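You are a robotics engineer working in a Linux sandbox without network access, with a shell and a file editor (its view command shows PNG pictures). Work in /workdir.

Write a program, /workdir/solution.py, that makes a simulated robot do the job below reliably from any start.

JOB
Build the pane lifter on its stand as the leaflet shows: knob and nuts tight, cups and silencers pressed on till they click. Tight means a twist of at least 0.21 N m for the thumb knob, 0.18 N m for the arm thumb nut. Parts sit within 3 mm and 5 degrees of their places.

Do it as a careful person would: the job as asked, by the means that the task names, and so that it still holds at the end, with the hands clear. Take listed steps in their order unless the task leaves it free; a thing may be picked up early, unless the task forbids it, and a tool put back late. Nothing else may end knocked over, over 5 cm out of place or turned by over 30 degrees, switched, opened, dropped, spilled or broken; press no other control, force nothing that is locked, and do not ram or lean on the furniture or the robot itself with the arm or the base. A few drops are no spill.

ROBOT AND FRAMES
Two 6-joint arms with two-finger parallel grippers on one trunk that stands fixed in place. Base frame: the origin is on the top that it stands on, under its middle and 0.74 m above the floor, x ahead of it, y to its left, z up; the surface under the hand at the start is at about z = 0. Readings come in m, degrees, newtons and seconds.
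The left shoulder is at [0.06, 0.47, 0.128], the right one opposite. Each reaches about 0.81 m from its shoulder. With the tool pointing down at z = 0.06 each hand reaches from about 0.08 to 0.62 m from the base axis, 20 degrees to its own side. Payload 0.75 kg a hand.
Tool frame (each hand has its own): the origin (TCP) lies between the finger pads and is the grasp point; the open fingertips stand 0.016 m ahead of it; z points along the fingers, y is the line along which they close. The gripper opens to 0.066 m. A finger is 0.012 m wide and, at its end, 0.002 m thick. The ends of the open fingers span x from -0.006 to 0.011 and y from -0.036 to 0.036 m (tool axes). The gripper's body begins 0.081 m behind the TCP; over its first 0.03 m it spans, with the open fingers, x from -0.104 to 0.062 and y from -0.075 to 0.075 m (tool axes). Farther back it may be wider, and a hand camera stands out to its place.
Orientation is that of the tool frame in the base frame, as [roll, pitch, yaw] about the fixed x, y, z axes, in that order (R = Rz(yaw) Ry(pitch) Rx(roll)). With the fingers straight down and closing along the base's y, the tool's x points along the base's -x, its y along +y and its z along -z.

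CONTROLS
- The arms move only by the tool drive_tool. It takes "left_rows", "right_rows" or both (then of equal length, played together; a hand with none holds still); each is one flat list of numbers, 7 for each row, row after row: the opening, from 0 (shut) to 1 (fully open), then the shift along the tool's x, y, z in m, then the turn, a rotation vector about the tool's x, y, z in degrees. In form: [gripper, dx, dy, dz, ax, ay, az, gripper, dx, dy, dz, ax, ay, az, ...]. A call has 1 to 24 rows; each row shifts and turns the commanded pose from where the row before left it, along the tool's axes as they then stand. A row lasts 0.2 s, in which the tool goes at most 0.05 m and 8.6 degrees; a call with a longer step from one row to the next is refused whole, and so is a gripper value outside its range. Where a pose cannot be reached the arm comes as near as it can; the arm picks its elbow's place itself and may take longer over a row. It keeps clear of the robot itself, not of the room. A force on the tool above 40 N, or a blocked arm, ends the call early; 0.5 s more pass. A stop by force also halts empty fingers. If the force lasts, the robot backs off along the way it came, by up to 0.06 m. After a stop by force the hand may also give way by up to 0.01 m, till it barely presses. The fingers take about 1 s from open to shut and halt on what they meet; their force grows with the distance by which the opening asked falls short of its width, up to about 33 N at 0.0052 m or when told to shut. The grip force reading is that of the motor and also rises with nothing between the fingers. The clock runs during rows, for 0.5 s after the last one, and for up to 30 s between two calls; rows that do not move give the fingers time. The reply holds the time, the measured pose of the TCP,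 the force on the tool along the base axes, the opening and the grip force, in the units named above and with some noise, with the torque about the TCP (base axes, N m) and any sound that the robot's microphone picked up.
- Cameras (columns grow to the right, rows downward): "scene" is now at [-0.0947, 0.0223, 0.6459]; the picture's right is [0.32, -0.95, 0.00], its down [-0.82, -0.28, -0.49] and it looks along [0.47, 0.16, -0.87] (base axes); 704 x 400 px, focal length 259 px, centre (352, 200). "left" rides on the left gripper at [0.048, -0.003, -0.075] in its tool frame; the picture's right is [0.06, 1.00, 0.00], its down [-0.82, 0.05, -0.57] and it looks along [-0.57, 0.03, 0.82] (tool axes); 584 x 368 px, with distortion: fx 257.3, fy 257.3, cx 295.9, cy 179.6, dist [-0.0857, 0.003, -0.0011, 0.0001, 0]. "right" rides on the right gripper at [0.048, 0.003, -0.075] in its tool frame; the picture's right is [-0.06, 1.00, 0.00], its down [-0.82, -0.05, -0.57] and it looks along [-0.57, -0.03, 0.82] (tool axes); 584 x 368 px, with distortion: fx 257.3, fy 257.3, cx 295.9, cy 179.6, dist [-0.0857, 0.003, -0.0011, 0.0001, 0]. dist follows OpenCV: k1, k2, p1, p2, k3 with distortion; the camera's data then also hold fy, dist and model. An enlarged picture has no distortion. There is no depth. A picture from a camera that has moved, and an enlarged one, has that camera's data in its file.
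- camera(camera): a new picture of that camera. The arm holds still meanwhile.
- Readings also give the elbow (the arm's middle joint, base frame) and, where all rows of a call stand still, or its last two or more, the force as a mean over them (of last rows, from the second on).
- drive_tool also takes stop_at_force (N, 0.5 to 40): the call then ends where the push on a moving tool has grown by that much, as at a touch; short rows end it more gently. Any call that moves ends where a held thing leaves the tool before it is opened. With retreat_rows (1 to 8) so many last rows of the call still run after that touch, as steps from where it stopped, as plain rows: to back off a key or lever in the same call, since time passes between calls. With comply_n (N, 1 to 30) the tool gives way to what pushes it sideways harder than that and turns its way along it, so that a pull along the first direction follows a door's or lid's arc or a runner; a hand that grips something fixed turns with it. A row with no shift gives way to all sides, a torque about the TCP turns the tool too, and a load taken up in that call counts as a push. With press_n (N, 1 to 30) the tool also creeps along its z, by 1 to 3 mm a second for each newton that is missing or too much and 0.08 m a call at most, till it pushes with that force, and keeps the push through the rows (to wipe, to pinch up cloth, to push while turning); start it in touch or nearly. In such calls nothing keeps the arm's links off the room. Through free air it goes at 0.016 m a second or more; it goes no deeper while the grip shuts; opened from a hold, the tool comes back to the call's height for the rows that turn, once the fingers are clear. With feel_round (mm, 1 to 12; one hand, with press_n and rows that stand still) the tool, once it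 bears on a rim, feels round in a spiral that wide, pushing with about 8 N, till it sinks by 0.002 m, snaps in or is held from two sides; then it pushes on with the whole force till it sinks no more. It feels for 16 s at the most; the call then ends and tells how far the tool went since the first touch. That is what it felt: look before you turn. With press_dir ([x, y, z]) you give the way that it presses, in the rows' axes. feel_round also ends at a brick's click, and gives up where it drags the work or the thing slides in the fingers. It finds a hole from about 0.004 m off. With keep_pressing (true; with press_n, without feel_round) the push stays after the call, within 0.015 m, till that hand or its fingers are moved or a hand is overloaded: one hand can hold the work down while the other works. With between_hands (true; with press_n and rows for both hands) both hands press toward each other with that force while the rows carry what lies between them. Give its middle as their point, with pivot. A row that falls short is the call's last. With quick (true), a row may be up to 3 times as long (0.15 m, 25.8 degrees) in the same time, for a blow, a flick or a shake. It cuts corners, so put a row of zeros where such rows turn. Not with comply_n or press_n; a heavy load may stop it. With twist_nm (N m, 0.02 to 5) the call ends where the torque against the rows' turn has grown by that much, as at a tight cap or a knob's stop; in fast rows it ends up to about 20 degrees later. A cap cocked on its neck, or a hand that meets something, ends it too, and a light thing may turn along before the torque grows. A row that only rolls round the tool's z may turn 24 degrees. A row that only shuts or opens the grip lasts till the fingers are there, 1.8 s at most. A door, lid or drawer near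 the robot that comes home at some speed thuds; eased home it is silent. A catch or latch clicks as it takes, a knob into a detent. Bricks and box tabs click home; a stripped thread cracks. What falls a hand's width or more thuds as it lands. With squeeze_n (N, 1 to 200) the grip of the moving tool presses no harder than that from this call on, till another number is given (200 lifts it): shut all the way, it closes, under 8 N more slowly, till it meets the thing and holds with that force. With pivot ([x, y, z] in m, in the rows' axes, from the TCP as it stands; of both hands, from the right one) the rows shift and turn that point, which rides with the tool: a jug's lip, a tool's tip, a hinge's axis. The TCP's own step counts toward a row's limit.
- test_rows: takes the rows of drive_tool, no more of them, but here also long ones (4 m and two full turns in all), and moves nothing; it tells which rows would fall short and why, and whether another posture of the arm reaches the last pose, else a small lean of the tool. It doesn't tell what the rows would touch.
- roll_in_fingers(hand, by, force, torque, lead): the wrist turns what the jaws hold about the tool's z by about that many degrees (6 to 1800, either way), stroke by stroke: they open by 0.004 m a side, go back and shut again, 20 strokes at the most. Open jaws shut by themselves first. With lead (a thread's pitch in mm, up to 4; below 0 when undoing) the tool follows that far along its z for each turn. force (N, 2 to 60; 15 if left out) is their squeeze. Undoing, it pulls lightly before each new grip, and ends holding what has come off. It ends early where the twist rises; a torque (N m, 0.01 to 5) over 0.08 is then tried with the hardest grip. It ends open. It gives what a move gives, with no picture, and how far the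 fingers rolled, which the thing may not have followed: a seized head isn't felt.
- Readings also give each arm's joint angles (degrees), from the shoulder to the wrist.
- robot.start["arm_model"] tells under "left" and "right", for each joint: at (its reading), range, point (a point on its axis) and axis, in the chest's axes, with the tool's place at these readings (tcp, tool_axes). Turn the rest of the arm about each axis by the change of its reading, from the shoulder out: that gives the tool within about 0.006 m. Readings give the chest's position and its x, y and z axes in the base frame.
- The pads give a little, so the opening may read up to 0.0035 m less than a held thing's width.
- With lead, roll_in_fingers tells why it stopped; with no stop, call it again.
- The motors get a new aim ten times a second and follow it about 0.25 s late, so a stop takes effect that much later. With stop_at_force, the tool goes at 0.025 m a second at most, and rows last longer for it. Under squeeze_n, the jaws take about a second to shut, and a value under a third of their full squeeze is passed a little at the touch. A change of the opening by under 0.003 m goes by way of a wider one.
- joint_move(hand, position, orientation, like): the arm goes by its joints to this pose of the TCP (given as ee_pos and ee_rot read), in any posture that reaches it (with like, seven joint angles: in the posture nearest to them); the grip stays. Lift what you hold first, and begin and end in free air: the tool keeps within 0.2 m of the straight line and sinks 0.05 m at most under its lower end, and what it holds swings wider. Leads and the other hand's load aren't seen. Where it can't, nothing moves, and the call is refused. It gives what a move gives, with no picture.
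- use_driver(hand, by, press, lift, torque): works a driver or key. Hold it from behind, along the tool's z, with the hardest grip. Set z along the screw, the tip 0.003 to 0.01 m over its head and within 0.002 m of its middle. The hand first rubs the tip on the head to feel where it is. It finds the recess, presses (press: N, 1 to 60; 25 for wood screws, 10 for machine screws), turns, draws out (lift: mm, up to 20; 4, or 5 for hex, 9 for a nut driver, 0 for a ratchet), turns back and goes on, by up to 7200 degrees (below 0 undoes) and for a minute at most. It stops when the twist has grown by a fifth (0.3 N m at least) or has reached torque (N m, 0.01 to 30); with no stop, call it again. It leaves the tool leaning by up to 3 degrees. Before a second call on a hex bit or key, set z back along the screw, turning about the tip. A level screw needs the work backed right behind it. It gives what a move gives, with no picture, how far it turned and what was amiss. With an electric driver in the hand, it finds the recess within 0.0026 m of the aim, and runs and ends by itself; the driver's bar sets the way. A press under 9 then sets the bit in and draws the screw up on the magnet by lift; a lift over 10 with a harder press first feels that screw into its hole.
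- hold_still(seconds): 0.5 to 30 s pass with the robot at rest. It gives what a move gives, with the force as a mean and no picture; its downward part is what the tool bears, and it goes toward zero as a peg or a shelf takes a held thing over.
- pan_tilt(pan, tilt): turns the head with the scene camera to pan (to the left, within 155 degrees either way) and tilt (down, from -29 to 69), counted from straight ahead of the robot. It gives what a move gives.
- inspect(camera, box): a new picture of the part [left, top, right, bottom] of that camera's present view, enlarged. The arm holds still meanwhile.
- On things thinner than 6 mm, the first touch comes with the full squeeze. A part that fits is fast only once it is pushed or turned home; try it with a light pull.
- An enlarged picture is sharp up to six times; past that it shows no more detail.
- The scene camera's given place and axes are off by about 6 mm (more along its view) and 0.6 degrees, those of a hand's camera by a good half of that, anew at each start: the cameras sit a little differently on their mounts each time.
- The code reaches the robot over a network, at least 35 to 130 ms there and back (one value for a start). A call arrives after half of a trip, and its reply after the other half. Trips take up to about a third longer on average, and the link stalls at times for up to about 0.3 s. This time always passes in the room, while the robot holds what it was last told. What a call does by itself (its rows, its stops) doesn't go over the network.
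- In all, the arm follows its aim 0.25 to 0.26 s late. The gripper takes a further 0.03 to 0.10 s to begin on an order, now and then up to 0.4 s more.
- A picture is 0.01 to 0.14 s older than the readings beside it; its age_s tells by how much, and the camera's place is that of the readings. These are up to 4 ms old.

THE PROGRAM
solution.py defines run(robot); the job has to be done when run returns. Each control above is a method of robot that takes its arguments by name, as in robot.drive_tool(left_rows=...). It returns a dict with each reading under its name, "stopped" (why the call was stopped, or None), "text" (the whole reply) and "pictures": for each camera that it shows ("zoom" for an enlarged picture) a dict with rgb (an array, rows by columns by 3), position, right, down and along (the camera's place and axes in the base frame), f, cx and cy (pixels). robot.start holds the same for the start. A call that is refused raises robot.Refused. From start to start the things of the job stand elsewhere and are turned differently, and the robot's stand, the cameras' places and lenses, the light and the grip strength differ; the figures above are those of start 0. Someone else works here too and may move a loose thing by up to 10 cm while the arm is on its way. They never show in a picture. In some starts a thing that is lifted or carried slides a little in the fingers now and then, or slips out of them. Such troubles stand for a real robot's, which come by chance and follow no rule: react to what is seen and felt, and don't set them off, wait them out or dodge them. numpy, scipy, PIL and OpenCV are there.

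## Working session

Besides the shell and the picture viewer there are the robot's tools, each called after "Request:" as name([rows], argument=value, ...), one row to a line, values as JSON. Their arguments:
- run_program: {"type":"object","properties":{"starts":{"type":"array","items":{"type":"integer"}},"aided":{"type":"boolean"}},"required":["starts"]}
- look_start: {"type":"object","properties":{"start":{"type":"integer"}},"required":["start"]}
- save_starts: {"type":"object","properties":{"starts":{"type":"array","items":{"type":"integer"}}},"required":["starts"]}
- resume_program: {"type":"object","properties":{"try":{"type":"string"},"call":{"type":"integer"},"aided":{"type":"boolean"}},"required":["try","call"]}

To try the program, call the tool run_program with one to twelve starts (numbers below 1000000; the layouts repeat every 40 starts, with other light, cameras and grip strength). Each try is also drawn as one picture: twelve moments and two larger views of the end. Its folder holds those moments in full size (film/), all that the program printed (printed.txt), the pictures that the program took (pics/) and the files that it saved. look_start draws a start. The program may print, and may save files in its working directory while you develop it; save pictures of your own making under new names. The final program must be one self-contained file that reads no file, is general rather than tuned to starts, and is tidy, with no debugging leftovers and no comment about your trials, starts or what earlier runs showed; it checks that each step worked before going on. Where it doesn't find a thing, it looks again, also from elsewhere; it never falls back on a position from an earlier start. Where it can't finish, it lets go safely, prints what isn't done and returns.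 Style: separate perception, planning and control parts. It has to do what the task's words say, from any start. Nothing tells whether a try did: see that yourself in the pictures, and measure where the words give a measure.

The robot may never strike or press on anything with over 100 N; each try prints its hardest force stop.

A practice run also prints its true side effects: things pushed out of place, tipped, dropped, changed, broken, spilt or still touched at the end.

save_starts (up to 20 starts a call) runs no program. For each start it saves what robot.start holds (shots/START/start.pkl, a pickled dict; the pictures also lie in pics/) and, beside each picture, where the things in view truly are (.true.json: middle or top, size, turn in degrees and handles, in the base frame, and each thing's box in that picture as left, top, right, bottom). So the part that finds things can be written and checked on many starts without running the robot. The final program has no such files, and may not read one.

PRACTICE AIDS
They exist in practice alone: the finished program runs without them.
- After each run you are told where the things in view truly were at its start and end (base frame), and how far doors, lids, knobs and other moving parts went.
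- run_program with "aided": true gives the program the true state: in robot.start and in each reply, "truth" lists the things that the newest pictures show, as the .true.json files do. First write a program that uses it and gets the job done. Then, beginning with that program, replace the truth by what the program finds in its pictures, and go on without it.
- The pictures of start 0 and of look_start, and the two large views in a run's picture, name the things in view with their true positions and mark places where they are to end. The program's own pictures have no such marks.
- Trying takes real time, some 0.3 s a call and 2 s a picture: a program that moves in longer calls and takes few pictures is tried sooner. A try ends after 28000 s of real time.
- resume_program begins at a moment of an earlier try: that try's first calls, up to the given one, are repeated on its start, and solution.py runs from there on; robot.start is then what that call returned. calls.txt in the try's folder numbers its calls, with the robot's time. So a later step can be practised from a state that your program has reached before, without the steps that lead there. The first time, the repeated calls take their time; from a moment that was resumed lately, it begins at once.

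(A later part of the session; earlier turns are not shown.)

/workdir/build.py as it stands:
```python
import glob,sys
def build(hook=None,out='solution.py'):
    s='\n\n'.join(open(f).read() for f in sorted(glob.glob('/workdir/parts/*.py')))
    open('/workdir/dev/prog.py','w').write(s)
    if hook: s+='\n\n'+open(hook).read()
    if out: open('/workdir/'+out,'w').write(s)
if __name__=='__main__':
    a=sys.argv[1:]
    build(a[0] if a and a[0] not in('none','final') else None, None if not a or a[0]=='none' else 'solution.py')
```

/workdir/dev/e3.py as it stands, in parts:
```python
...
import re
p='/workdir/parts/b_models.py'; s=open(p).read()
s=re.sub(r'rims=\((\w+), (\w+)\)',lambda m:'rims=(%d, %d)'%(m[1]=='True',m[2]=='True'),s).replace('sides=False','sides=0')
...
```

```bash
cd /workdir; cat > dev/sub.py <<'E'
def _p(p): return '/workdir/parts/'+p+('' if p.endswith('.py') else '.py')
def sub(p,*pairs):
    p=_p(p); s=open(p).read()
    for a,b in zip(pairs[::2],pairs[1::2]):
        assert a in s,a
        s=s.replace(a,b)
    open(p,'w').write(s)
def between(p,a,b,new):
    p=_p(p); s=open(p).read(); i=s.index(a); j=s.index(b,i) if b else len(s)
    open(p,'w').write(s[:i]+new+s[j:])
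E
python3 /tmp/e.py && echo ok; cat parts/g_job.py
```

```text
ok
# ======================================================================================
# The job
# ======================================================================================

class Unfinished(Exception):
    """The job cannot be brought to its end."""


class Scout:
    """Moves the arms through free air and takes the pictures that the world model needs."""

    TABLE = np.array([(0, 0.45, 0), (0, -0.45, 0), (0.3, 0.68, 0), (0.3, -0.68, 0), (0.72, 0.6, 0), (0.72, -0.6, 0)])

    def __init__(self, robot, world, planner):
        self.world, self.planner, self.link = world, planner, Link(robot, world)
        self.hands = {arm: Hand(self.link, arm) for arm in world.arms.values()}
        self.parked = set()

    def travel(self, arm, goal):
        route = self.planner.route(arm, goal)
        if route is None:
            raise Setback(f"the {arm.side} arm has no clear route")
        self.parked.discard(arm)
        self.hands[arm].follow(route)

    def park(self, but=None):
        for arm in self.hands:
            if arm is not but and arm not in self.parked:
                self.travel(arm, self.planner.parking(arm))
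                self.parked.add(arm)

    def go(self, arm, goal):
        """Takes one arm to a pose, with the other out of its way."""
        self.park(but=arm)
        self.travel(arm, goal)

    def look(self, arm, around=False):
        """Takes a picture with the hand's camera and returns the known things in it; `around` also seeks new ones."""
        view = self.link.picture(arm.side)
        found = self.world.observe(view, arm)
        if around:
            self.world.discover(view, arm)
        return found

    def visit(self, arm, point, roll=0.0, distance=0.23):
        """Looks at a point from above, if the arm can get there."""
        goal = self.planner.viewpoint(arm, point, roll * DEGREE, distance)
        if goal is None:
            return {}
        try:
            self.hands[arm].opening = FULL_OPENING
            self.go(arm, goal)
        except Setback as setback:
            print(f"No view from there: {setback}")
            return {}
        return self.look(arm, around=True)

    def nearest_arm(self, point):
        return min(self.hands, key=lambda arm: np.linalg.norm(point - arm.linkage.shoulder))

    def scan(self, pan=0, tilt=58):
        """Looks over the table with the scene camera, at the whole and then at enlarged tiles."""
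        self.park()
        self.link.move("pan_tilt", pan=pan, tilt=tilt)
        whole = self.link.picture("scene")
        self.world.observe(whole)
        for kinds in ([LEAFLET], [STAND], [BEAM, EJECTOR, CROSS_ARM]):
            self.world.discover(whole, kinds=kinds)
        corners = whole.project(apply(inverse(whole.given_pose), self.TABLE))
        size, low, high = whole.size / 3, np.maximum(corners.min(0), 0), np.minimum(corners.max(0), whole.size)
        columns, rows = np.ceil((high - low - size) / (size - 0.13 * whole.focal)).astype(int) + 1
        for top in np.linspace(low[1], high[1] - size[1], rows):
            for left in np.linspace(low[0], high[0] - size[0], columns):
                tile = self.link.picture("scene", (left, top, left + size[0], top + size[1]))
                self.world.observe(tile)
                self.world.discover(tile)

    def calibrate(self, stand):
        """Learns each arm's errors from views of the stand and the table in several postures."""
        for arm in sorted(self.hands, key=lambda arm: arm.linkage.shoulder[1]):
            side = np.sign(arm.linkage.shoulder[1])
            for roll in (0, 90 * side, -90 * side):
                self.visit(arm, stand.middle(), roll)
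            self.visit(arm, np.array([0.2, 0.24 * side, 0]), -150 * side)
            self.visit(arm, np.array([0.4, 0.36 * side, 0]))
        self.world.settle()

    def search(self, is_found):
        """Looks in ever more ways until the test holds."""
        stands = [stand.pose() for stand in self.world.things(STAND)]
        points = [apply(pose, (x, y, 0)) for pose in stands for x in (0.09, -0.09) for y in (0.09, -0.09)]
        points += [np.array([x, y, 0]) for y in (-0.5, -0.25, 0, 0.25, 0.5) for x in (0.15, 0.35, 0.55)]
        looks = [partial(self.scan, 0, 58), partial(self.scan, 30, 50), partial(self.scan, -30, 50)]
        looks += [partial(self.visit, self.nearest_arm(point), point, roll) for roll in (0, 160) for point in points]
        for look in looks:
            if is_found():
                return True
            look()
        return is_found()


class Job:
    """Fills the places in the leaflet's order, and tries each step anew after a setback."""

    ACTIONS = 16                     # the most picks, deliveries and repairs for one place
    OFFSETS = np.array([(0, 0), (0, 0), (9, 0), (-4.5, 8), (-4.5, -8), (-14, 0), (7, 12), (7, -12)]) * 0.1 * MM
    GRIPPED = ((0.8, 0.3, 0.8), (0.8, 1, 0.4))                          # how far things may move, in mm and degrees
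    NUDGED = (np.array([0.3, 0.3, 0.1]), np.array([0.15, 0.15, 0.3]))
    SEATED = (np.array([1, 1, 1.2]), np.array([1, 1, 1.5]))

    def __init__(self, robot):
        self.world = World(robot.start)
        self.stand, self.places = leaflet_order()
        self.planner = Planner(self.world, self.places)
        self.scout = Scout(robot, self.world, self.planner)
        self.hands, self.link = self.scout.hands, self.scout.link
        self.deliveries = 0          # how often the held part has been brought somewhere in vain
        self.cleared = set()         # the parts that have been checked for lying in the lifter's way

    def work(self):
        if not self.scout.search(lambda: self.world.things(STAND)):
            raise Unfinished("the stand was not found")
        self.stand.body = self.world.things(STAND)[0]
        self.scout.calibrate(self.stand.body)
        self.scout.search(self.world.is_complete)
        for place in self.places:
            self.clear_site()
            self.fill(place)

    def finish(self):
        """Sets down whatever is held, takes the hands away and tells what is not done."""
        for arm in self.hands:
            for _ in range(3):
                if arm.held:
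                    self.attempt(self.bring, arm, True)
        for _ in range(3):
            self.attempt(self.scout.park)
        missing = [place.name for place in self.places if not place.is_done]
        print("Not done: " + ", ".join(missing) if missing else "The pane lifter is built.")

    def first_place(self, kind):
        return min((place for place in self.places if place.kind is kind), key=lambda place: place.is_done)

    def holder(self):
        return next((arm for arm in self.hands if arm.held), None)

    def clear_site(self):
        """Sets aside the parts that the growing lifter would cover, also those that have fallen there meanwhile."""
        for _ in range(12):
            fresh = [body for body in self.world.things(state="loose") if body not in self.cleared]
            body = next(filter(self.planner.is_in_the_way, fresh), None)
            self.cleared.update(fresh[:fresh.index(body) + 1] if body else fresh)
            if body is None:
                return
            self.set_aside(body)

    def set_aside(self, body):
        """Moves a loose part to a free spot. False if it could not be taken."""
        for _ in range(3):
            if self.holder() is None and body in self.world.bodies:
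                self.attempt(self.fetch, self.first_place(body.kind), [body], True)
        was_taken = self.holder() is not None
        for _ in range(3):
            if self.holder():
                self.attempt(self.bring, self.holder(), True)
        return was_taken

    def fill(self, place):
        for _ in range(self.ACTIONS):
            arm = self.holder()
            if arm is not None:
                self.attempt(self.bring, arm, arm.held.kind is not place.kind or self.deliveries >= 2)
            elif place.body:
                self.attempt(self.mend, place)
            elif self.scout.search(lambda: self.world.things(place.kind, "loose")):
                self.attempt(self.fetch, place, self.world.things(place.kind, "loose"))
            else:
                raise Unfinished(f"no part was found for the {place.name}")
            if place.is_done:
                return
        raise Unfinished(f"the {place.name} would not go on")

    # Setbacks --------------------------------------------------------------------------

    def attempt(self, action, *arguments):
        known = len(self.world.bodies)
        try:
            action(*arguments)
        except Setback as setback:
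            print(f"Setback: {setback}")
            try:
                for arm in self.hands:
                    if arm not in self.scout.parked:
                        self.back_off(arm)
                if len(self.world.bodies) < known:
                    self.scout.scan()
            except Setback as further:
                print(f"Setback while backing off: {further}")

    def back_off(self, arm):
        """Notes what a hand has lost, opens it if it is empty and lifts it clear."""
        hand = self.hands[arm]
        hand.relax()
        if arm.held and not self.still_holds(arm):
            self.world.forget(arm.held)
        if arm.held is None and hand.opening == 0:
            hand.set_opening(arm.width + FINGER_GAP)
        if arm.tool()[2, 3] < 0.16:
            self.rise(arm, max(0.11 - arm.tool()[2, 3], 0.045))
        self.scout.look(arm, around=True)

    def mend(self, place):
        """Looks anew at a part that was left unfinished at its place; screws it on, accepts it or takes it off."""
        body, arm = place.body, self.planner.taker(place)[1]
        for spread, roll in ((1, 0), (2, 90), (4, -90)):
            self.world.move(body, place.base.body, place.local, "mounted", spread ** 2 * scatter(*self.SEATED))
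            self.world.estimate.loosen(body, scatter(UP * place.thread / MM, 0))
            if body in self.scout.visit(arm, body.middle(), roll, 0.17):
                break
        else:
            place.body = None
            self.world.forget(body)
            raise Setback(f"the {place.name} is not at its place")
        aside, height, _ = place.misfit(body)
        if place.twist and aside < 3 * MM and height < place.thread + 2 * MM:
            self.resume_screwing(arm, place)
        elif self.link.has_clicked if place.clicks else place.is_filled():
            place.is_done = True
        else:
            place.body = None
            self.world.move(body, None, body.pose(), "loose", scatter(1, 1))
            self.fetch(place, [body])

    # Small moves -----------------------------------------------------------------------

    def rise(self, arm, height, way=UP):
        line = self.planner.line(arm, arm.tool(), shifted(arm.tool(), way * height))
        if any(joints is None for joints in line):
            raise Setback(f"the {arm.side} arm cannot rise")
        self.hands[arm].follow([line])

    def aim(self, arm, delivery, height):
        return self.planner.carrying(arm, delivery.goal(height))

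    def lower(self, arm, delivery, start, end, gently):
        """Lowers the held part from one height to another or till it rests, in short steps down to `gently`."""
        hand, goal, lag = self.hands[arm], start, 0.0
        while goal > end and lag < 2.5 * MM and not self.link.has_clicked:
            goal = max(goal - (2 * MM if goal > gently or goal < end + 5 * MM else 4 * MM), end)
            lag = -hand.step(self.aim(arm, delivery, goal))[2]
            if lag > 2.5 * MM and goal > end and not self.link.has_clicked:
                lag = -hand.step(self.aim(arm, delivery, goal), push=3)[2]

    def let_go(self, arm, opening, push=0.0):
        self.hands[arm].relax(push)
        self.hands[arm].set_opening(opening)

    def still_holds(self, arm):
        return arm.width > arm.held.grip.width * 0.6

    def check_load(self, arm):
        """Measures how the held part lies in the fingers, where it may have slid. False if it cannot be made out."""
        body = arm.held
        if not self.still_holds(arm):
            raise Setback(f"the {body.kind.name} has slipped out of the fingers")
        self.world.let_slide(body, 1)
        match = self.scout.look(arm).get(body)
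        if match and match.quality > 0.62:
            return True
        self.world.refind(self.link.picture(arm.side), arm)
        return body in self.scout.look(arm)

    # Taking a part ---------------------------------------------------------------------

    def fetch(self, place, bodies, aside=False):
        grasp = self.planner.fetch(place, bodies, aside)
        if grasp is None:
            for body in bodies:
                self.scout.visit(self.scout.nearest_arm(body.middle()), body.middle(), 0, 0.18)
            if not aside:
                any(self.set_aside(other) for other in self.planner.neighbours(bodies))
            raise Setback(f"there is no way to take a {place.kind.name}")
        self.pick(grasp)

    def pick(self, grasp):
        arm, body, hand = grasp.arm, grasp.body, self.hands[grasp.arm]
        kind, grip = body.kind, body.grip

        def tool_at(height):
            return self.planner.near(arm, shifted(body.pose() @ grasp.local, grasp.way * height))

        self.planner.failures.setdefault(body, []).append(tool_at(0)[:3, :3])
        hand.opening = grip.opening
        self.scout.go(arm, tool_at(self.planner.HOVER))
        self.sight(arm, body)
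        if not self.planner.is_clear(grasp):
            raise Setback(f"the way to the {kind.name} is not clear")
        for height in (28 * MM, 15 * MM, 5 * MM):
            hand.step(tool_at(height))
        self.sight(arm, body)
        hand.reach(tool_at(0), 0.7 * MM)
        hand.relax()
        hand.set_opening(0)
        if abs(arm.width - grip.width) > 2.5 * MM + 0.06 * grip.width:
            self.world.unsettle(body)
            raise Setback(f"the fingers closed to {arm.width / MM:.0f} mm, which is no {kind.name}")
        held = in_fingers(grip, inverse(arm.tool()) @ body.pose())
        self.world.move(body, arm.fingers, held, "held", grip.scatter(*self.GRIPPED))
        self.deliveries = 0
        self.rise(arm, self.planner.HOVER, self.planner.way_out(grasp))
        del self.planner.failures[body]

    def sight(self, arm, body):
        """Makes sure by a close look that a loose part is where and what it was taken for."""
        found = self.scout.look(arm, around=True)
        if body in self.world.bodies and body not in found:
            self.world.unsettle(body)
            found = self.scout.look(arm)
        if body not in found or body not in self.world.bodies:
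            if body in self.world.bodies:
                self.world.forget(body)
                self.scout.look(arm, around=True)
            raise Setback(f"the {body.kind.name} is not as it was seen")

    # Bringing it somewhere -------------------------------------------------------------

    def bring(self, arm, aside):
        self.deliveries += 1
        self.link.has_clicked = False
        delivery = self.planner.deliver(arm, self.first_place(arm.held.kind), arm.held.grip, arm.held.local, aside)[1]
        if delivery is None:
            raise Setback(f"there is nowhere to bring the {arm.held.kind.name}")
        if delivery.place:
            self.mount(arm, delivery)
        else:
            self.put_down(arm, delivery)

    def put_down(self, arm, delivery):
        body = arm.held
        self.scout.go(arm, self.aim(arm, delivery, self.planner.HOVER))
        self.check_load(arm)
        self.scout.look(arm, around=True)
        if Space(self.world).around(body.kind.shape, delivery.pose) < 8 * MM:
            raise Setback("the chosen spot on the table is taken")
        self.hands[arm].step(self.aim(arm, delivery, 20 * MM))
        self.hands[arm].reach(self.aim(arm, delivery, 7 * MM), 1 * MM, tries=2)
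        self.lower(arm, delivery, 7 * MM, -3 * MM, 0)
        self.let_go(arm, arm.width + 6 * MM if delivery.spills else body.grip.opening)
        if delivery.spills:
            self.world.forget(body)
            self.rise(arm, self.planner.HOVER, -arm.tool()[:3, 2])
            self.scout.visit(arm, delivery.pose[:3, 3], 0, 0.2)
            return
        body.rest, body.detail = delivery.rest, 0.0
        pose = shifted(delivery.pose, (body.pose() - delivery.pose)[:3, 3] * (1, 1, 0))
        spread = table_scatter(body.kind.rests[body.rest], (3, 3, 0.3), (0.4, 0.4, 4))
        self.world.move(body, None, pose, "loose", spread)
        self.rise(arm, self.planner.HOVER)
        self.sight(arm, body)

    def mount(self, arm, delivery):
        place, body = delivery.place, arm.held
        for other in self.world.things(state="mounted"):
            self.world.estimate.loosen(other, scatter(*self.NUDGED))
        self.scout.go(arm, self.planner.peeking(arm, delivery, place.entries[0] + 30 * MM))
        if not self.check_load(arm):
            raise Setback(f"the {body.kind.name} cannot be made out in the fingers")
        try:
            self.insert(arm, delivery)
        except Setback:
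            self.hands[arm].relax()
            if not self.still_holds(arm):
                self.seat(place, body)
            raise
        self.seat(place, body)
        if place.twist:
            self.screw(arm, place)
        else:
            self.let_go(arm, place.kind.grip().opening, push=4 * place.clicks)
        self.confirm(arm, place)

    def seat(self, place, body):
        place.body, body.rest = body, "upright"
        self.world.move(body, place.base.body, place.local, "mounted", scatter(*self.SEATED))

    def confirm(self, arm, place):
        """Lifts the open hand off a part and sees whether that sits in its place."""
        self.rise(arm, self.planner.HOVER)
        is_seen = place.body in self.scout.look(arm)
        place.is_done = self.link.has_clicked if place.clicks else is_seen and place.is_filled()
        if not place.is_done:
            raise Setback(f"the {place.name} does not seem to sit right")

    # Putting it on ---------------------------------------------------------------------

    def insert(self, arm, delivery):
        """Brings the held part down to its seat or its thread, and presses it home if it is one that clicks."""
        place = delivery.place
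        for height in (28 * MM, 14 * MM):
            self.hands[arm].step(self.aim(arm, delivery, place.entries[0] + height))
        ends = [entry + 3 * MM for entry in place.entries[1:]] + [place.thread - 2 * MM]
        for entry, end in zip(place.entries, ends):
            enough = max(end + 4 * MM, entry - 4 * MM if place.clicks else entry - 8 * MM if place.kind is SLEEVE else 0)
            self.enter(arm, delivery, entry, end, enough)
        if not self.link.has_clicked:
            self.check_load(arm)
            aside, height, angle = place.misfit(arm.held)
            if aside > 4 * MM or height > enough + 1 * MM or angle > 10 * DEGREE:
                raise Setback(f"the {place.name} has not gone on straight")
        if place.clicks:
            self.press(arm, delivery)

    def enter(self, arm, delivery, entry, end, enough):
        """Lowers the held part past a height at which it may catch, and tries a little to the side where it does."""
        hand, place = self.hands[arm], delivery.place
        is_free = entry == place.entries[0]
        for delivery.offset in self.OFFSETS:
            hand.reach(self.aim(arm, delivery, entry + 4 * MM), 0.8 * MM, tries=3 if is_free else 1)
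            self.world.let_slide(arm.held, 0.33)
            self.scout.look(arm)
            hand.reach(self.aim(arm, delivery, entry + 2.5 * MM), 0.4 * MM, tries=4 if is_free else 1)
            self.lower(arm, delivery, entry + 2.5 * MM, end, entry - 4 * MM)
            if place.misfit(arm.held)[1] > enough and not self.link.has_clicked:
                self.feel(arm, delivery, entry, end)
            if place.misfit(arm.held)[1] < enough or self.link.has_clicked:
                return
            hand.relax()
        raise Setback(f"the {place.name} keeps catching")

    def feel(self, arm, delivery, entry, end):
        """Rubs a part that has caught in growing circles, and follows it down where it drops in."""
        place = delivery.place
        caught = place.misfit(arm.held)[1]
        if caught > entry + 3 * MM:
            raise Setback(f"something is in the way of the {place.name}")
        for radius in (1.8 * MM, 3 * MM):
            self.hands[arm].rub(radius)
            height = place.misfit(arm.held)[1]
            if height < caught - 1.3 * MM:
                delivery.offset = (arm.held.pose() - place.seat())[:2, 3]
                self.lower(arm, delivery, height, end, entry - 4 * MM)
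                return

    def press(self, arm, delivery):
        """Presses ever harder, with some rubbing in between, till the part clicks."""
        for pushes in ((6, 12, 18), (12, 24)):
            for push in pushes:
                if not self.link.has_clicked:
                    self.hands[arm].step(self.aim(arm, delivery, -1 * MM), push=push)
            if not self.link.has_clicked:
                self.hands[arm].rub(1.5 * MM)
        if not self.link.has_clicked:
            raise Setback(f"the {delivery.place.name} does not click")

    def screw(self, arm, place):
        """Turns the gripped part on stroke by stroke until it is tight, and lets go of it."""
        hand, stroke = self.hands[arm], self.planner.STROKE
        for _ in range(14):
            is_tight = not hand.roll(stroke, twist=0.1) and self.tighten(hand, place)
            self.let_go(arm, place.kind.grip().opening)
            if is_tight:
                return
            hand.roll(-stroke)
            self.regrip(arm, place)
        raise Setback(f"the {place.name} does not get tight")

    def regrip(self, arm, place):
        hand, goal = self.hands[arm], self.planner.screwing(arm, place, heading(arm.tool()) + math.pi)
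        error = goal[:3, 3] - arm.tool()[:3, 3]
        if np.hypot(*error[:2]) > 1.5 * MM or abs(error[2]) > 2.5 * MM:
            hand.reach(goal, 1 * MM, 1.8 * MM)
            hand.relax()
        hand.set_opening(0)
        if abs(arm.width - place.kind.grip().width) > 4 * MM:
            raise Setback(f"the fingers have missed the {place.name}")

    def tighten(self, hand, place):
        """Turns on in small steps. True once the twist is well over what is asked, or the fingers slip above it."""
        twists = [0.0]
        while len(twists) < 26 and hand.aim[5] < self.planner.STROKE + 8 * DEGREE:
            hand.roll(hand.aim[5] + 3 * DEGREE)
            twists.append(hand.twist() - place.twist)
            if np.mean(twists[-2:]) > 0.11 or sum(twist > 0.05 for twist in twists) > 8:
                return True
        return False

    def resume_screwing(self, arm, place):
        hand, out = self.hands[arm], place.seat()[:3, 3] - arm.linkage.shoulder

        def tool_at(height):
            return self.planner.near(arm, shifted(self.planner.screwing(arm, place, math.atan2(out[1], out[0])), UP * height))

        hand.opening = place.kind.grip().opening
        self.scout.go(arm, tool_at(self.planner.HOVER))
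        self.scout.look(arm)
        for height in (28 * MM, 15 * MM, 5 * MM):
            hand.step(tool_at(height))
        self.regrip(arm, place)
        hand.step(arm.tool(), push=4)
        self.seat(place, place.body)
        self.screw(arm, place)
        self.confirm(arm, place)


def run(robot):
    job = Job(robot)
    try:
        job.work()
    except (Unfinished, Setback) as reason:
        print(f"Stopping: {reason}")
    job.finish()
```

```bash
cd /workdir; python3 build.py none; cd dev; grep -n "Finder(" *.py | grep -v prog.py; (OMP_NUM_THREADS=1 timeout 500 python3 mock.py 3 0.0 2>&1 | tail -8) & (OMP_NUM_THREADS=1 timeout 500 python3 mock.py 9 0.15 2>&1 | tail -15); wait
```

```text
e5.py:133:        finder = Finder(view, camera.pose(), self.screens(arm, doubtful))
v4.py:5:F=Finder(v,W.scene.pose(),W.screens(None)); ims=[]; labs=[]; seen=set()
done main beam; done ejector; done thumb knob; done left cross arm; done right cross arm; done left thumb nut; done right thumb nut; done left silencer; done right silencer; done far left sleeve; done near left sleeve; done far right sleeve; done near right sleeve; done far left cup; done near left cup; done far right cup; done near right cup; The pane lifter is built.
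79.39375901222229 637
Setback: the left arm was stopped: the held thing left the tool
done thumb knob; Setback: the left arm was stopped: the held thing left the tool
done right cross arm; done left thumb nut; Setback: the left arm was stopped: the held thing left the tool
Setback: the left arm was stopped: force
Setback: the left arm was stopped: force
done right thumb nut; Setback: the silencer is not as it was seen
done left silencer; done right silencer; done far left sleeve; Setback: the left arm was stopped: force
Setback: the left arm was stopped: force
done near left sleeve; Setback: the left arm was stopped: the held thing left the tool
Setback: the right arm was stopped: the held thing left the tool
Setback: the suction cup is not as it was seen
done far left cup; done near left cup; Setback: the suction cup is not as it was seen
done far right cup; Setback: the right arm was stopped: force
done near right cup; The pane lifter is built.
105.3180034160614 670
```

```bash
cd /workdir; cat dev/hook.py
```

```text
import os, sys, time, pickle, traceback
np.set_printoptions(precision=1, suppress=True, linewidth=250)
_LOG = None; _N = [0, 0]; _JOB = [None]
def _say(*a):
    _LOG.write(f"{_N[1]:.0f}s c{_N[0]} " + " ".join(str(x) for x in a) + "\n"); _LOG.flush()
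_DROP = [None]; _TRUE = {}; _START = int(os.getcwd().split('start')[-1]); _RNG = np.random.default_rng(_START)
def _inject(s, k):
    a = _DROP[0]; _DROP[0] = None; key = a.side + '_rows'; rows = np.reshape(k[key], (-1, 7)); n = int(_RNG.integers(0, min(10, len(rows) - 3)))
    rows = rows[:n + 3].copy(); w = unit(_RNG.normal(size=3) * (1, 1, 0.2)) * 8.3
    rows[n:, 4:] = w; rows[n + 1:, 0] = min(1, (a.width + 0.02) / 0.066)
    back = np.zeros((3, 7)); back[:, 4:] = -w; back[:, 0] = rows[-1, 0]
    _say('INJECT', a.held.kind.name, 'row', n)
    s.robot.drive_tool(**{key: np.r_[rows, back].ravel().tolist()})
    r = dict(s.robot.drive_tool(**{key: [0.] * 7})); _N[0] += 1; r['stopped'] = 'the held thing left the tool'; s.last = r
    return r
class _Dumper(pickle.Pickler):
    def persistent_id(s, o):
        if isinstance(o, Kind): return ('kind', o.name)
        if isinstance(o, type) and globals().get(o.__name__) is o: return ('class', o.__name__)
def _dump():
    J = _JOB[0]; os.makedirs('st', exist_ok=True)
    with open(f'st/{_N[0]:04d}.pkl', 'wb') as f: _Dumper(f).dump(J.planner)
class _Proxy:
    def __init__(s, robot): s.robot = robot; s.start = robot.start; s.Refused = robot.Refused
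    def __getattr__(s, name):
        def call(**k):
            _N[0] += 1
            if _DROP[0] is not None and name == 'drive_tool' and _DROP[0].held and len(k.get(_DROP[0].side + '_rows', ())) > 35: return _inject(s, k)
            r = getattr(s.robot, name)(**k)
            for t in r.get('truth') or []:
                old = _TRUE.get(t['name']); c = np.array(t.get('centre', (0, 0, 0)))
                if old is None or np.linalg.norm(old[0] - c) > 0.004 or abs(old[1] - t.get('tilt', 0)) > 5:
                    _TRUE[t['name']] = (c, t.get('tilt', 0))
                    if old is not None and not any(a.held for a in _JOB[0].hands): _say(' TRUE', t['name'], c * 1000, 'tilt', t.get('tilt'), 'yaw', t.get('yaw'))
            _N[1] = r.get('time', _N[1]); s.last = r
            pickle.dump((_N[0], name, k, {a: b for a, b in r.items() if a != 'pictures'}), _CALLS); _CALLS.flush()
            if r.get('heard'): _say('HEARD', r['heard'])
            if r.get('stopped'): _say('STOP', r['stopped'])
            return r
        return call
def _overlay(W, v, arm, found):
    im = v.rgb.copy(); cam = arm.camera if arm else W.scene; C = inverse(cam.pose())
    for b in W.in_sight(v, arm, cam)[:8]:
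        u = Matcher(v, b.kind.shape, W.screens(arm, [b])).samples(C @ b.pose(), 5)[1]
        for x in u: im[int(x[1] + .5), int(x[0] + .5)] = (255, 0, 255) if b in found else (0, 255, 255)
    return im
def _wrap(cls, name, before=None, after=None):
    f = getattr(cls, name)
    def g(self, *a, **k):
        if before: before(self, *a, **k)
        r = f(self, *a, **k)
        if after: after(self, r, *a, **k)
        return r
    setattr(cls, name, g)
def _short(b): return b.kind.name.split()[-1][:3] + {'loose': '', 'held': '*', 'mounted': '^'}.get(b.state, '') if isinstance(b, Body) else 'F'
def _held(arm):
    b = arm.held
    return f"held {apply(b.local, b.grip.point) * 1000} {np.degrees(wrap(math.atan2(b.local[0, 2], b.local[2, 2]) - math.pi)):.1f} rx{np.degrees(b.local[1, 2]):.1f} w{arm.width * 1000:.1f}" if b else ''
def _obs(W, found, v, arm=None):
    _say(' look', arm.side[0] if arm else 's', ' '.join(f"{_short(b)}{m.quality:.2f}" for b, m in list(found.items())[:7]), _held(arm) if arm else '')
    cv2.imwrite(f'ov/{_N[0]:04d}.jpg', _overlay(W, v, arm, found)[..., ::-1], [cv2.IMWRITE_JPEG_QUALITY, 92])
def _mis(place, body):
    a, h, t = place.misfit(body); return f"aside {a * 1000:.1f} h {h * 1000:.1f} ang {np.degrees(t):.1f}"
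_wrap(World, 'observe', after=_obs)
_wrap(World, 'add', after=lambda W, r, b, c: _LOG and b.state != 'robot' and _say(' add', b.kind.name, b.rest, b.middle()[:2] * 1000))
_wrap(World, 'forget', before=lambda W, b: _say(' forget', b.kind.name, b.state, b.middle() * 1000))
_wrap(Job, 'pick', before=lambda J, g: _say('PICK', g.body.kind.name, g.body.rest, g.arm.side, g.body.middle() * 1000, 'lean %.0f' % np.degrees(math.acos(np.clip(-(g.body.pose() @ g.local)[2, 2], -1, 1))), '' if g.way is UP else g.way, 'cpu %.0f' % time.process_time()))
_wrap(Job, 'put_down', before=lambda J, a, d: _say('PUT', d.rest, 'spill' * d.spills, d.pose[:2, 3] * 1000, 'lean %.0f' % np.degrees(math.acos(np.clip(-(d.pose @ inverse(a.held.local))[2, 2], -1, 1)))))
_wrap(Job, 'mount', before=lambda J, a, d: _say('MOUNT', d.place.name, a.side, d.pose[:3, 3] * 1000))
def _vec(a, p): return (a.tool()[:3, :3].T @ ((a.held.pose() - p.seat())[:3, 3] * (1, 1, 0)))[:2] * 1000
def _at(a, d): return '%s v %s' % (_mis(d.place, a.held), _vec(a, d.place)) if d.place else ''
_wrap(Job, 'lower', after=lambda J, r, a, d, s, e, g: _say(' lower %.1f -> %.1f:' % (s * 1000, e * 1000), ' '.join(_STEPS[-9:]), _at(a, d), 'F', _JOB[1].last[a.side + '_ft_force']), before=lambda *a: _STEPS.clear())
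_wrap(Job, 'enter', after=lambda J, r, a, d, *x: _say(' entered', d.place.kind.name, _at(a, d), 'st %.3f' % a.linkage.stretch(a.linkage.forward(a.readings))))
def _rub(H, r, radius):
    a = H.arm
    _say(' rub %.1f' % (radius * 1000), 'd', difference(_RUB[0], a.tool())[:3] * 1000, 'F', _JOB[1].last[a.side + '_ft_force'])
_RUB = [None]
_wrap(Hand, 'rub', before=lambda H, r: _RUB.__setitem__(0, H.arm.tool()), after=_rub)
_wrap(Job, 'press', after=lambda J, r, a, d: _say(' pressed', _mis(d.place, a.held)))
_wrap(Job, 'tighten', after=lambda J, r, h, p: _say(' tighten', r, ' '.join(_TW)), before=lambda *a: _TW.clear())
_wrap(Job, 'regrip', after=lambda J, r, a, p: _say(' regrip w%.1f' % (a.width * 1000), apply(inverse(a.tool()), apply(p.seat(), p.kind.grip().point)) * 1000))
_wrap(Job, 'confirm', after=lambda J, r, a, p: _say('DONE', p.name, _mis(p, p.body)))
_wrap(Job, 'mend', before=lambda J, p: _say('MEND', p.name, _mis(p, p.body)))
_STEPS = []; _TW = []
_wrap(Hand, 'step', after=lambda H, r, *a, **k: _STEPS.append('%.1f/%.1f' % (np.hypot(*r[:2]) * 1000, -r[2] * 1000)))
_wrap(Hand, 'reach', before=lambda *a, **k: _STEPS.clear(), after=lambda H, r, *a, **k: _say(' reach', ' '.join(_STEPS)))
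_wrap(Hand, 'roll', after=lambda H, r, *a, **k: _TW.append('%.0f:%.2f' % (np.degrees(H.arm.readings[5]), H.twist())))
_wrap(Job, '__init__', after=lambda J, r, robot: _JOB.__setitem__(0, J))
_wrap(World, 'refind', after=lambda W, r, v, a: _say(' refind', _held(a)))
_print = print
def print(*a):
    _dump()
    _say('##', *a)
    if _START < 80 or 'Setback' not in str(a[0]): _print(f'{_N[1]:.0f}s c{_N[0]}', *(str(x)[:110] if 'Traceback' not in str(x) else x for x in a))
_run = run
def run(robot):
    global _LOG, _CALLS
    _CALLS = open('calls.pkl', 'wb'); pickle.dump((0, 'start', {}, {a: b for a, b in robot.start.items() if a != 'pictures'}), _CALLS)
    os.makedirs('ov', exist_ok=True); _LOG = open('log.txt', 'w'); _JOB.append(_Proxy(robot))
    try: _run(_JOB[1])
    except Exception: print(traceback.format_exc()[-900:])
    import resource; _print('cpu %.0f mem %.0f' % (time.process_time(), resource.getrusage(0).ru_maxrss / 1000))

def _tidy(J):
    W = J.world
    for i in range(12):
        arm = J.holder()
        if arm: J.attempt(J.bring, arm, J.deliveries >= 2); continue
        lost = [k for k in KINDS if len(W.things(k)) < min(k.count, _HAVE[k])]
        if lost:
            _dump(); _say('SEARCH', [k.name for k in lost])
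            if not J.scout.search(lambda: all(len(W.things(k)) >= min(k.count, _HAVE[k]) for k in KINDS)):
                for k in KINDS: _HAVE[k] = len(W.things(k))
                return 'LOST'
        odd = [b for b in W.things(state='loose') if b.rest != 'upright' and b not in _GIVEN]
        if not odd: return 'ok %d' % i
        if i == 11: _GIVEN.extend(odd)
        J.attempt(J.fetch, J.first_place(odd[0].kind), odd[:1])
    return 'STUCK'
_HAVE = {}; _GIVEN = []
def _drop_test(J):
    J.scout.search(lambda: J.world.things(STAND)); J.stand.body = J.world.things(STAND)[0]
    J.scout.calibrate(J.stand.body); J.scout.search(J.world.is_complete); W = J.world
    for k in KINDS: _HAVE[k] = len(W.things(k))
    def mount(arm, d):
        body = arm.held; _say('WOULD MOUNT', d.place.name)
        J.scout.go(arm, J.aim(arm, d, d.place.entries[0] + 30 * MM)); _say(' load', J.check_load(arm)); J.bring(arm, True)
    J.mount = mount; out = []
    kinds = [BEAM, EJECTOR, CROSS_ARM, CROSS_ARM, KNOB, NUT, SILENCER, SLEEVE, CUP, CUP, NUT]
    for i in _RNG.permutation(len(kinds)):
        kind = kinds[i]; bodies = [b for b in W.things(kind, 'loose') if b not in _GIVEN]
        if not bodies or _N[0] > 900: continue
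        J.attempt(J.fetch, J.first_place(kind), [bodies[_RNG.integers(len(bodies))]])
        if not J.holder(): continue
        c0 = _N[0]; _DROP[0] = J.holder(); J.attempt(J.bring, J.holder(), False); _DROP[0] = None
        out.append('%s c%d %s' % (kind.name.split()[-1], c0, _tidy(J))); _say('RESULT', out[-1])
    _print('; '.join(out))
if 80 <= _START < 120: Job.work = _drop_test; Job.finish = lambda J: J.attempt(J.scout.park)
if 120 <= _START < 200:
    _wrap(Job, 'bring', before=lambda J, a, aside: _DROP.__setitem__(0, a if J.deliveries == 0 and _RNG.random() < 0.25 else None))
```

```bash
cd /workdir; python3 - <<'E'
p='dev/hook.py'; s=open(p).read()
a=s.index("            for t in r.get('truth') or []:"); b=s.index("            _N[1] = r.get('time'")
s=s[:a]+s[b:]
open(p,'w').write(s)
E
python3 build.py dev/hook.py; cp -r parts parts_039
```

```text
(no output)
```

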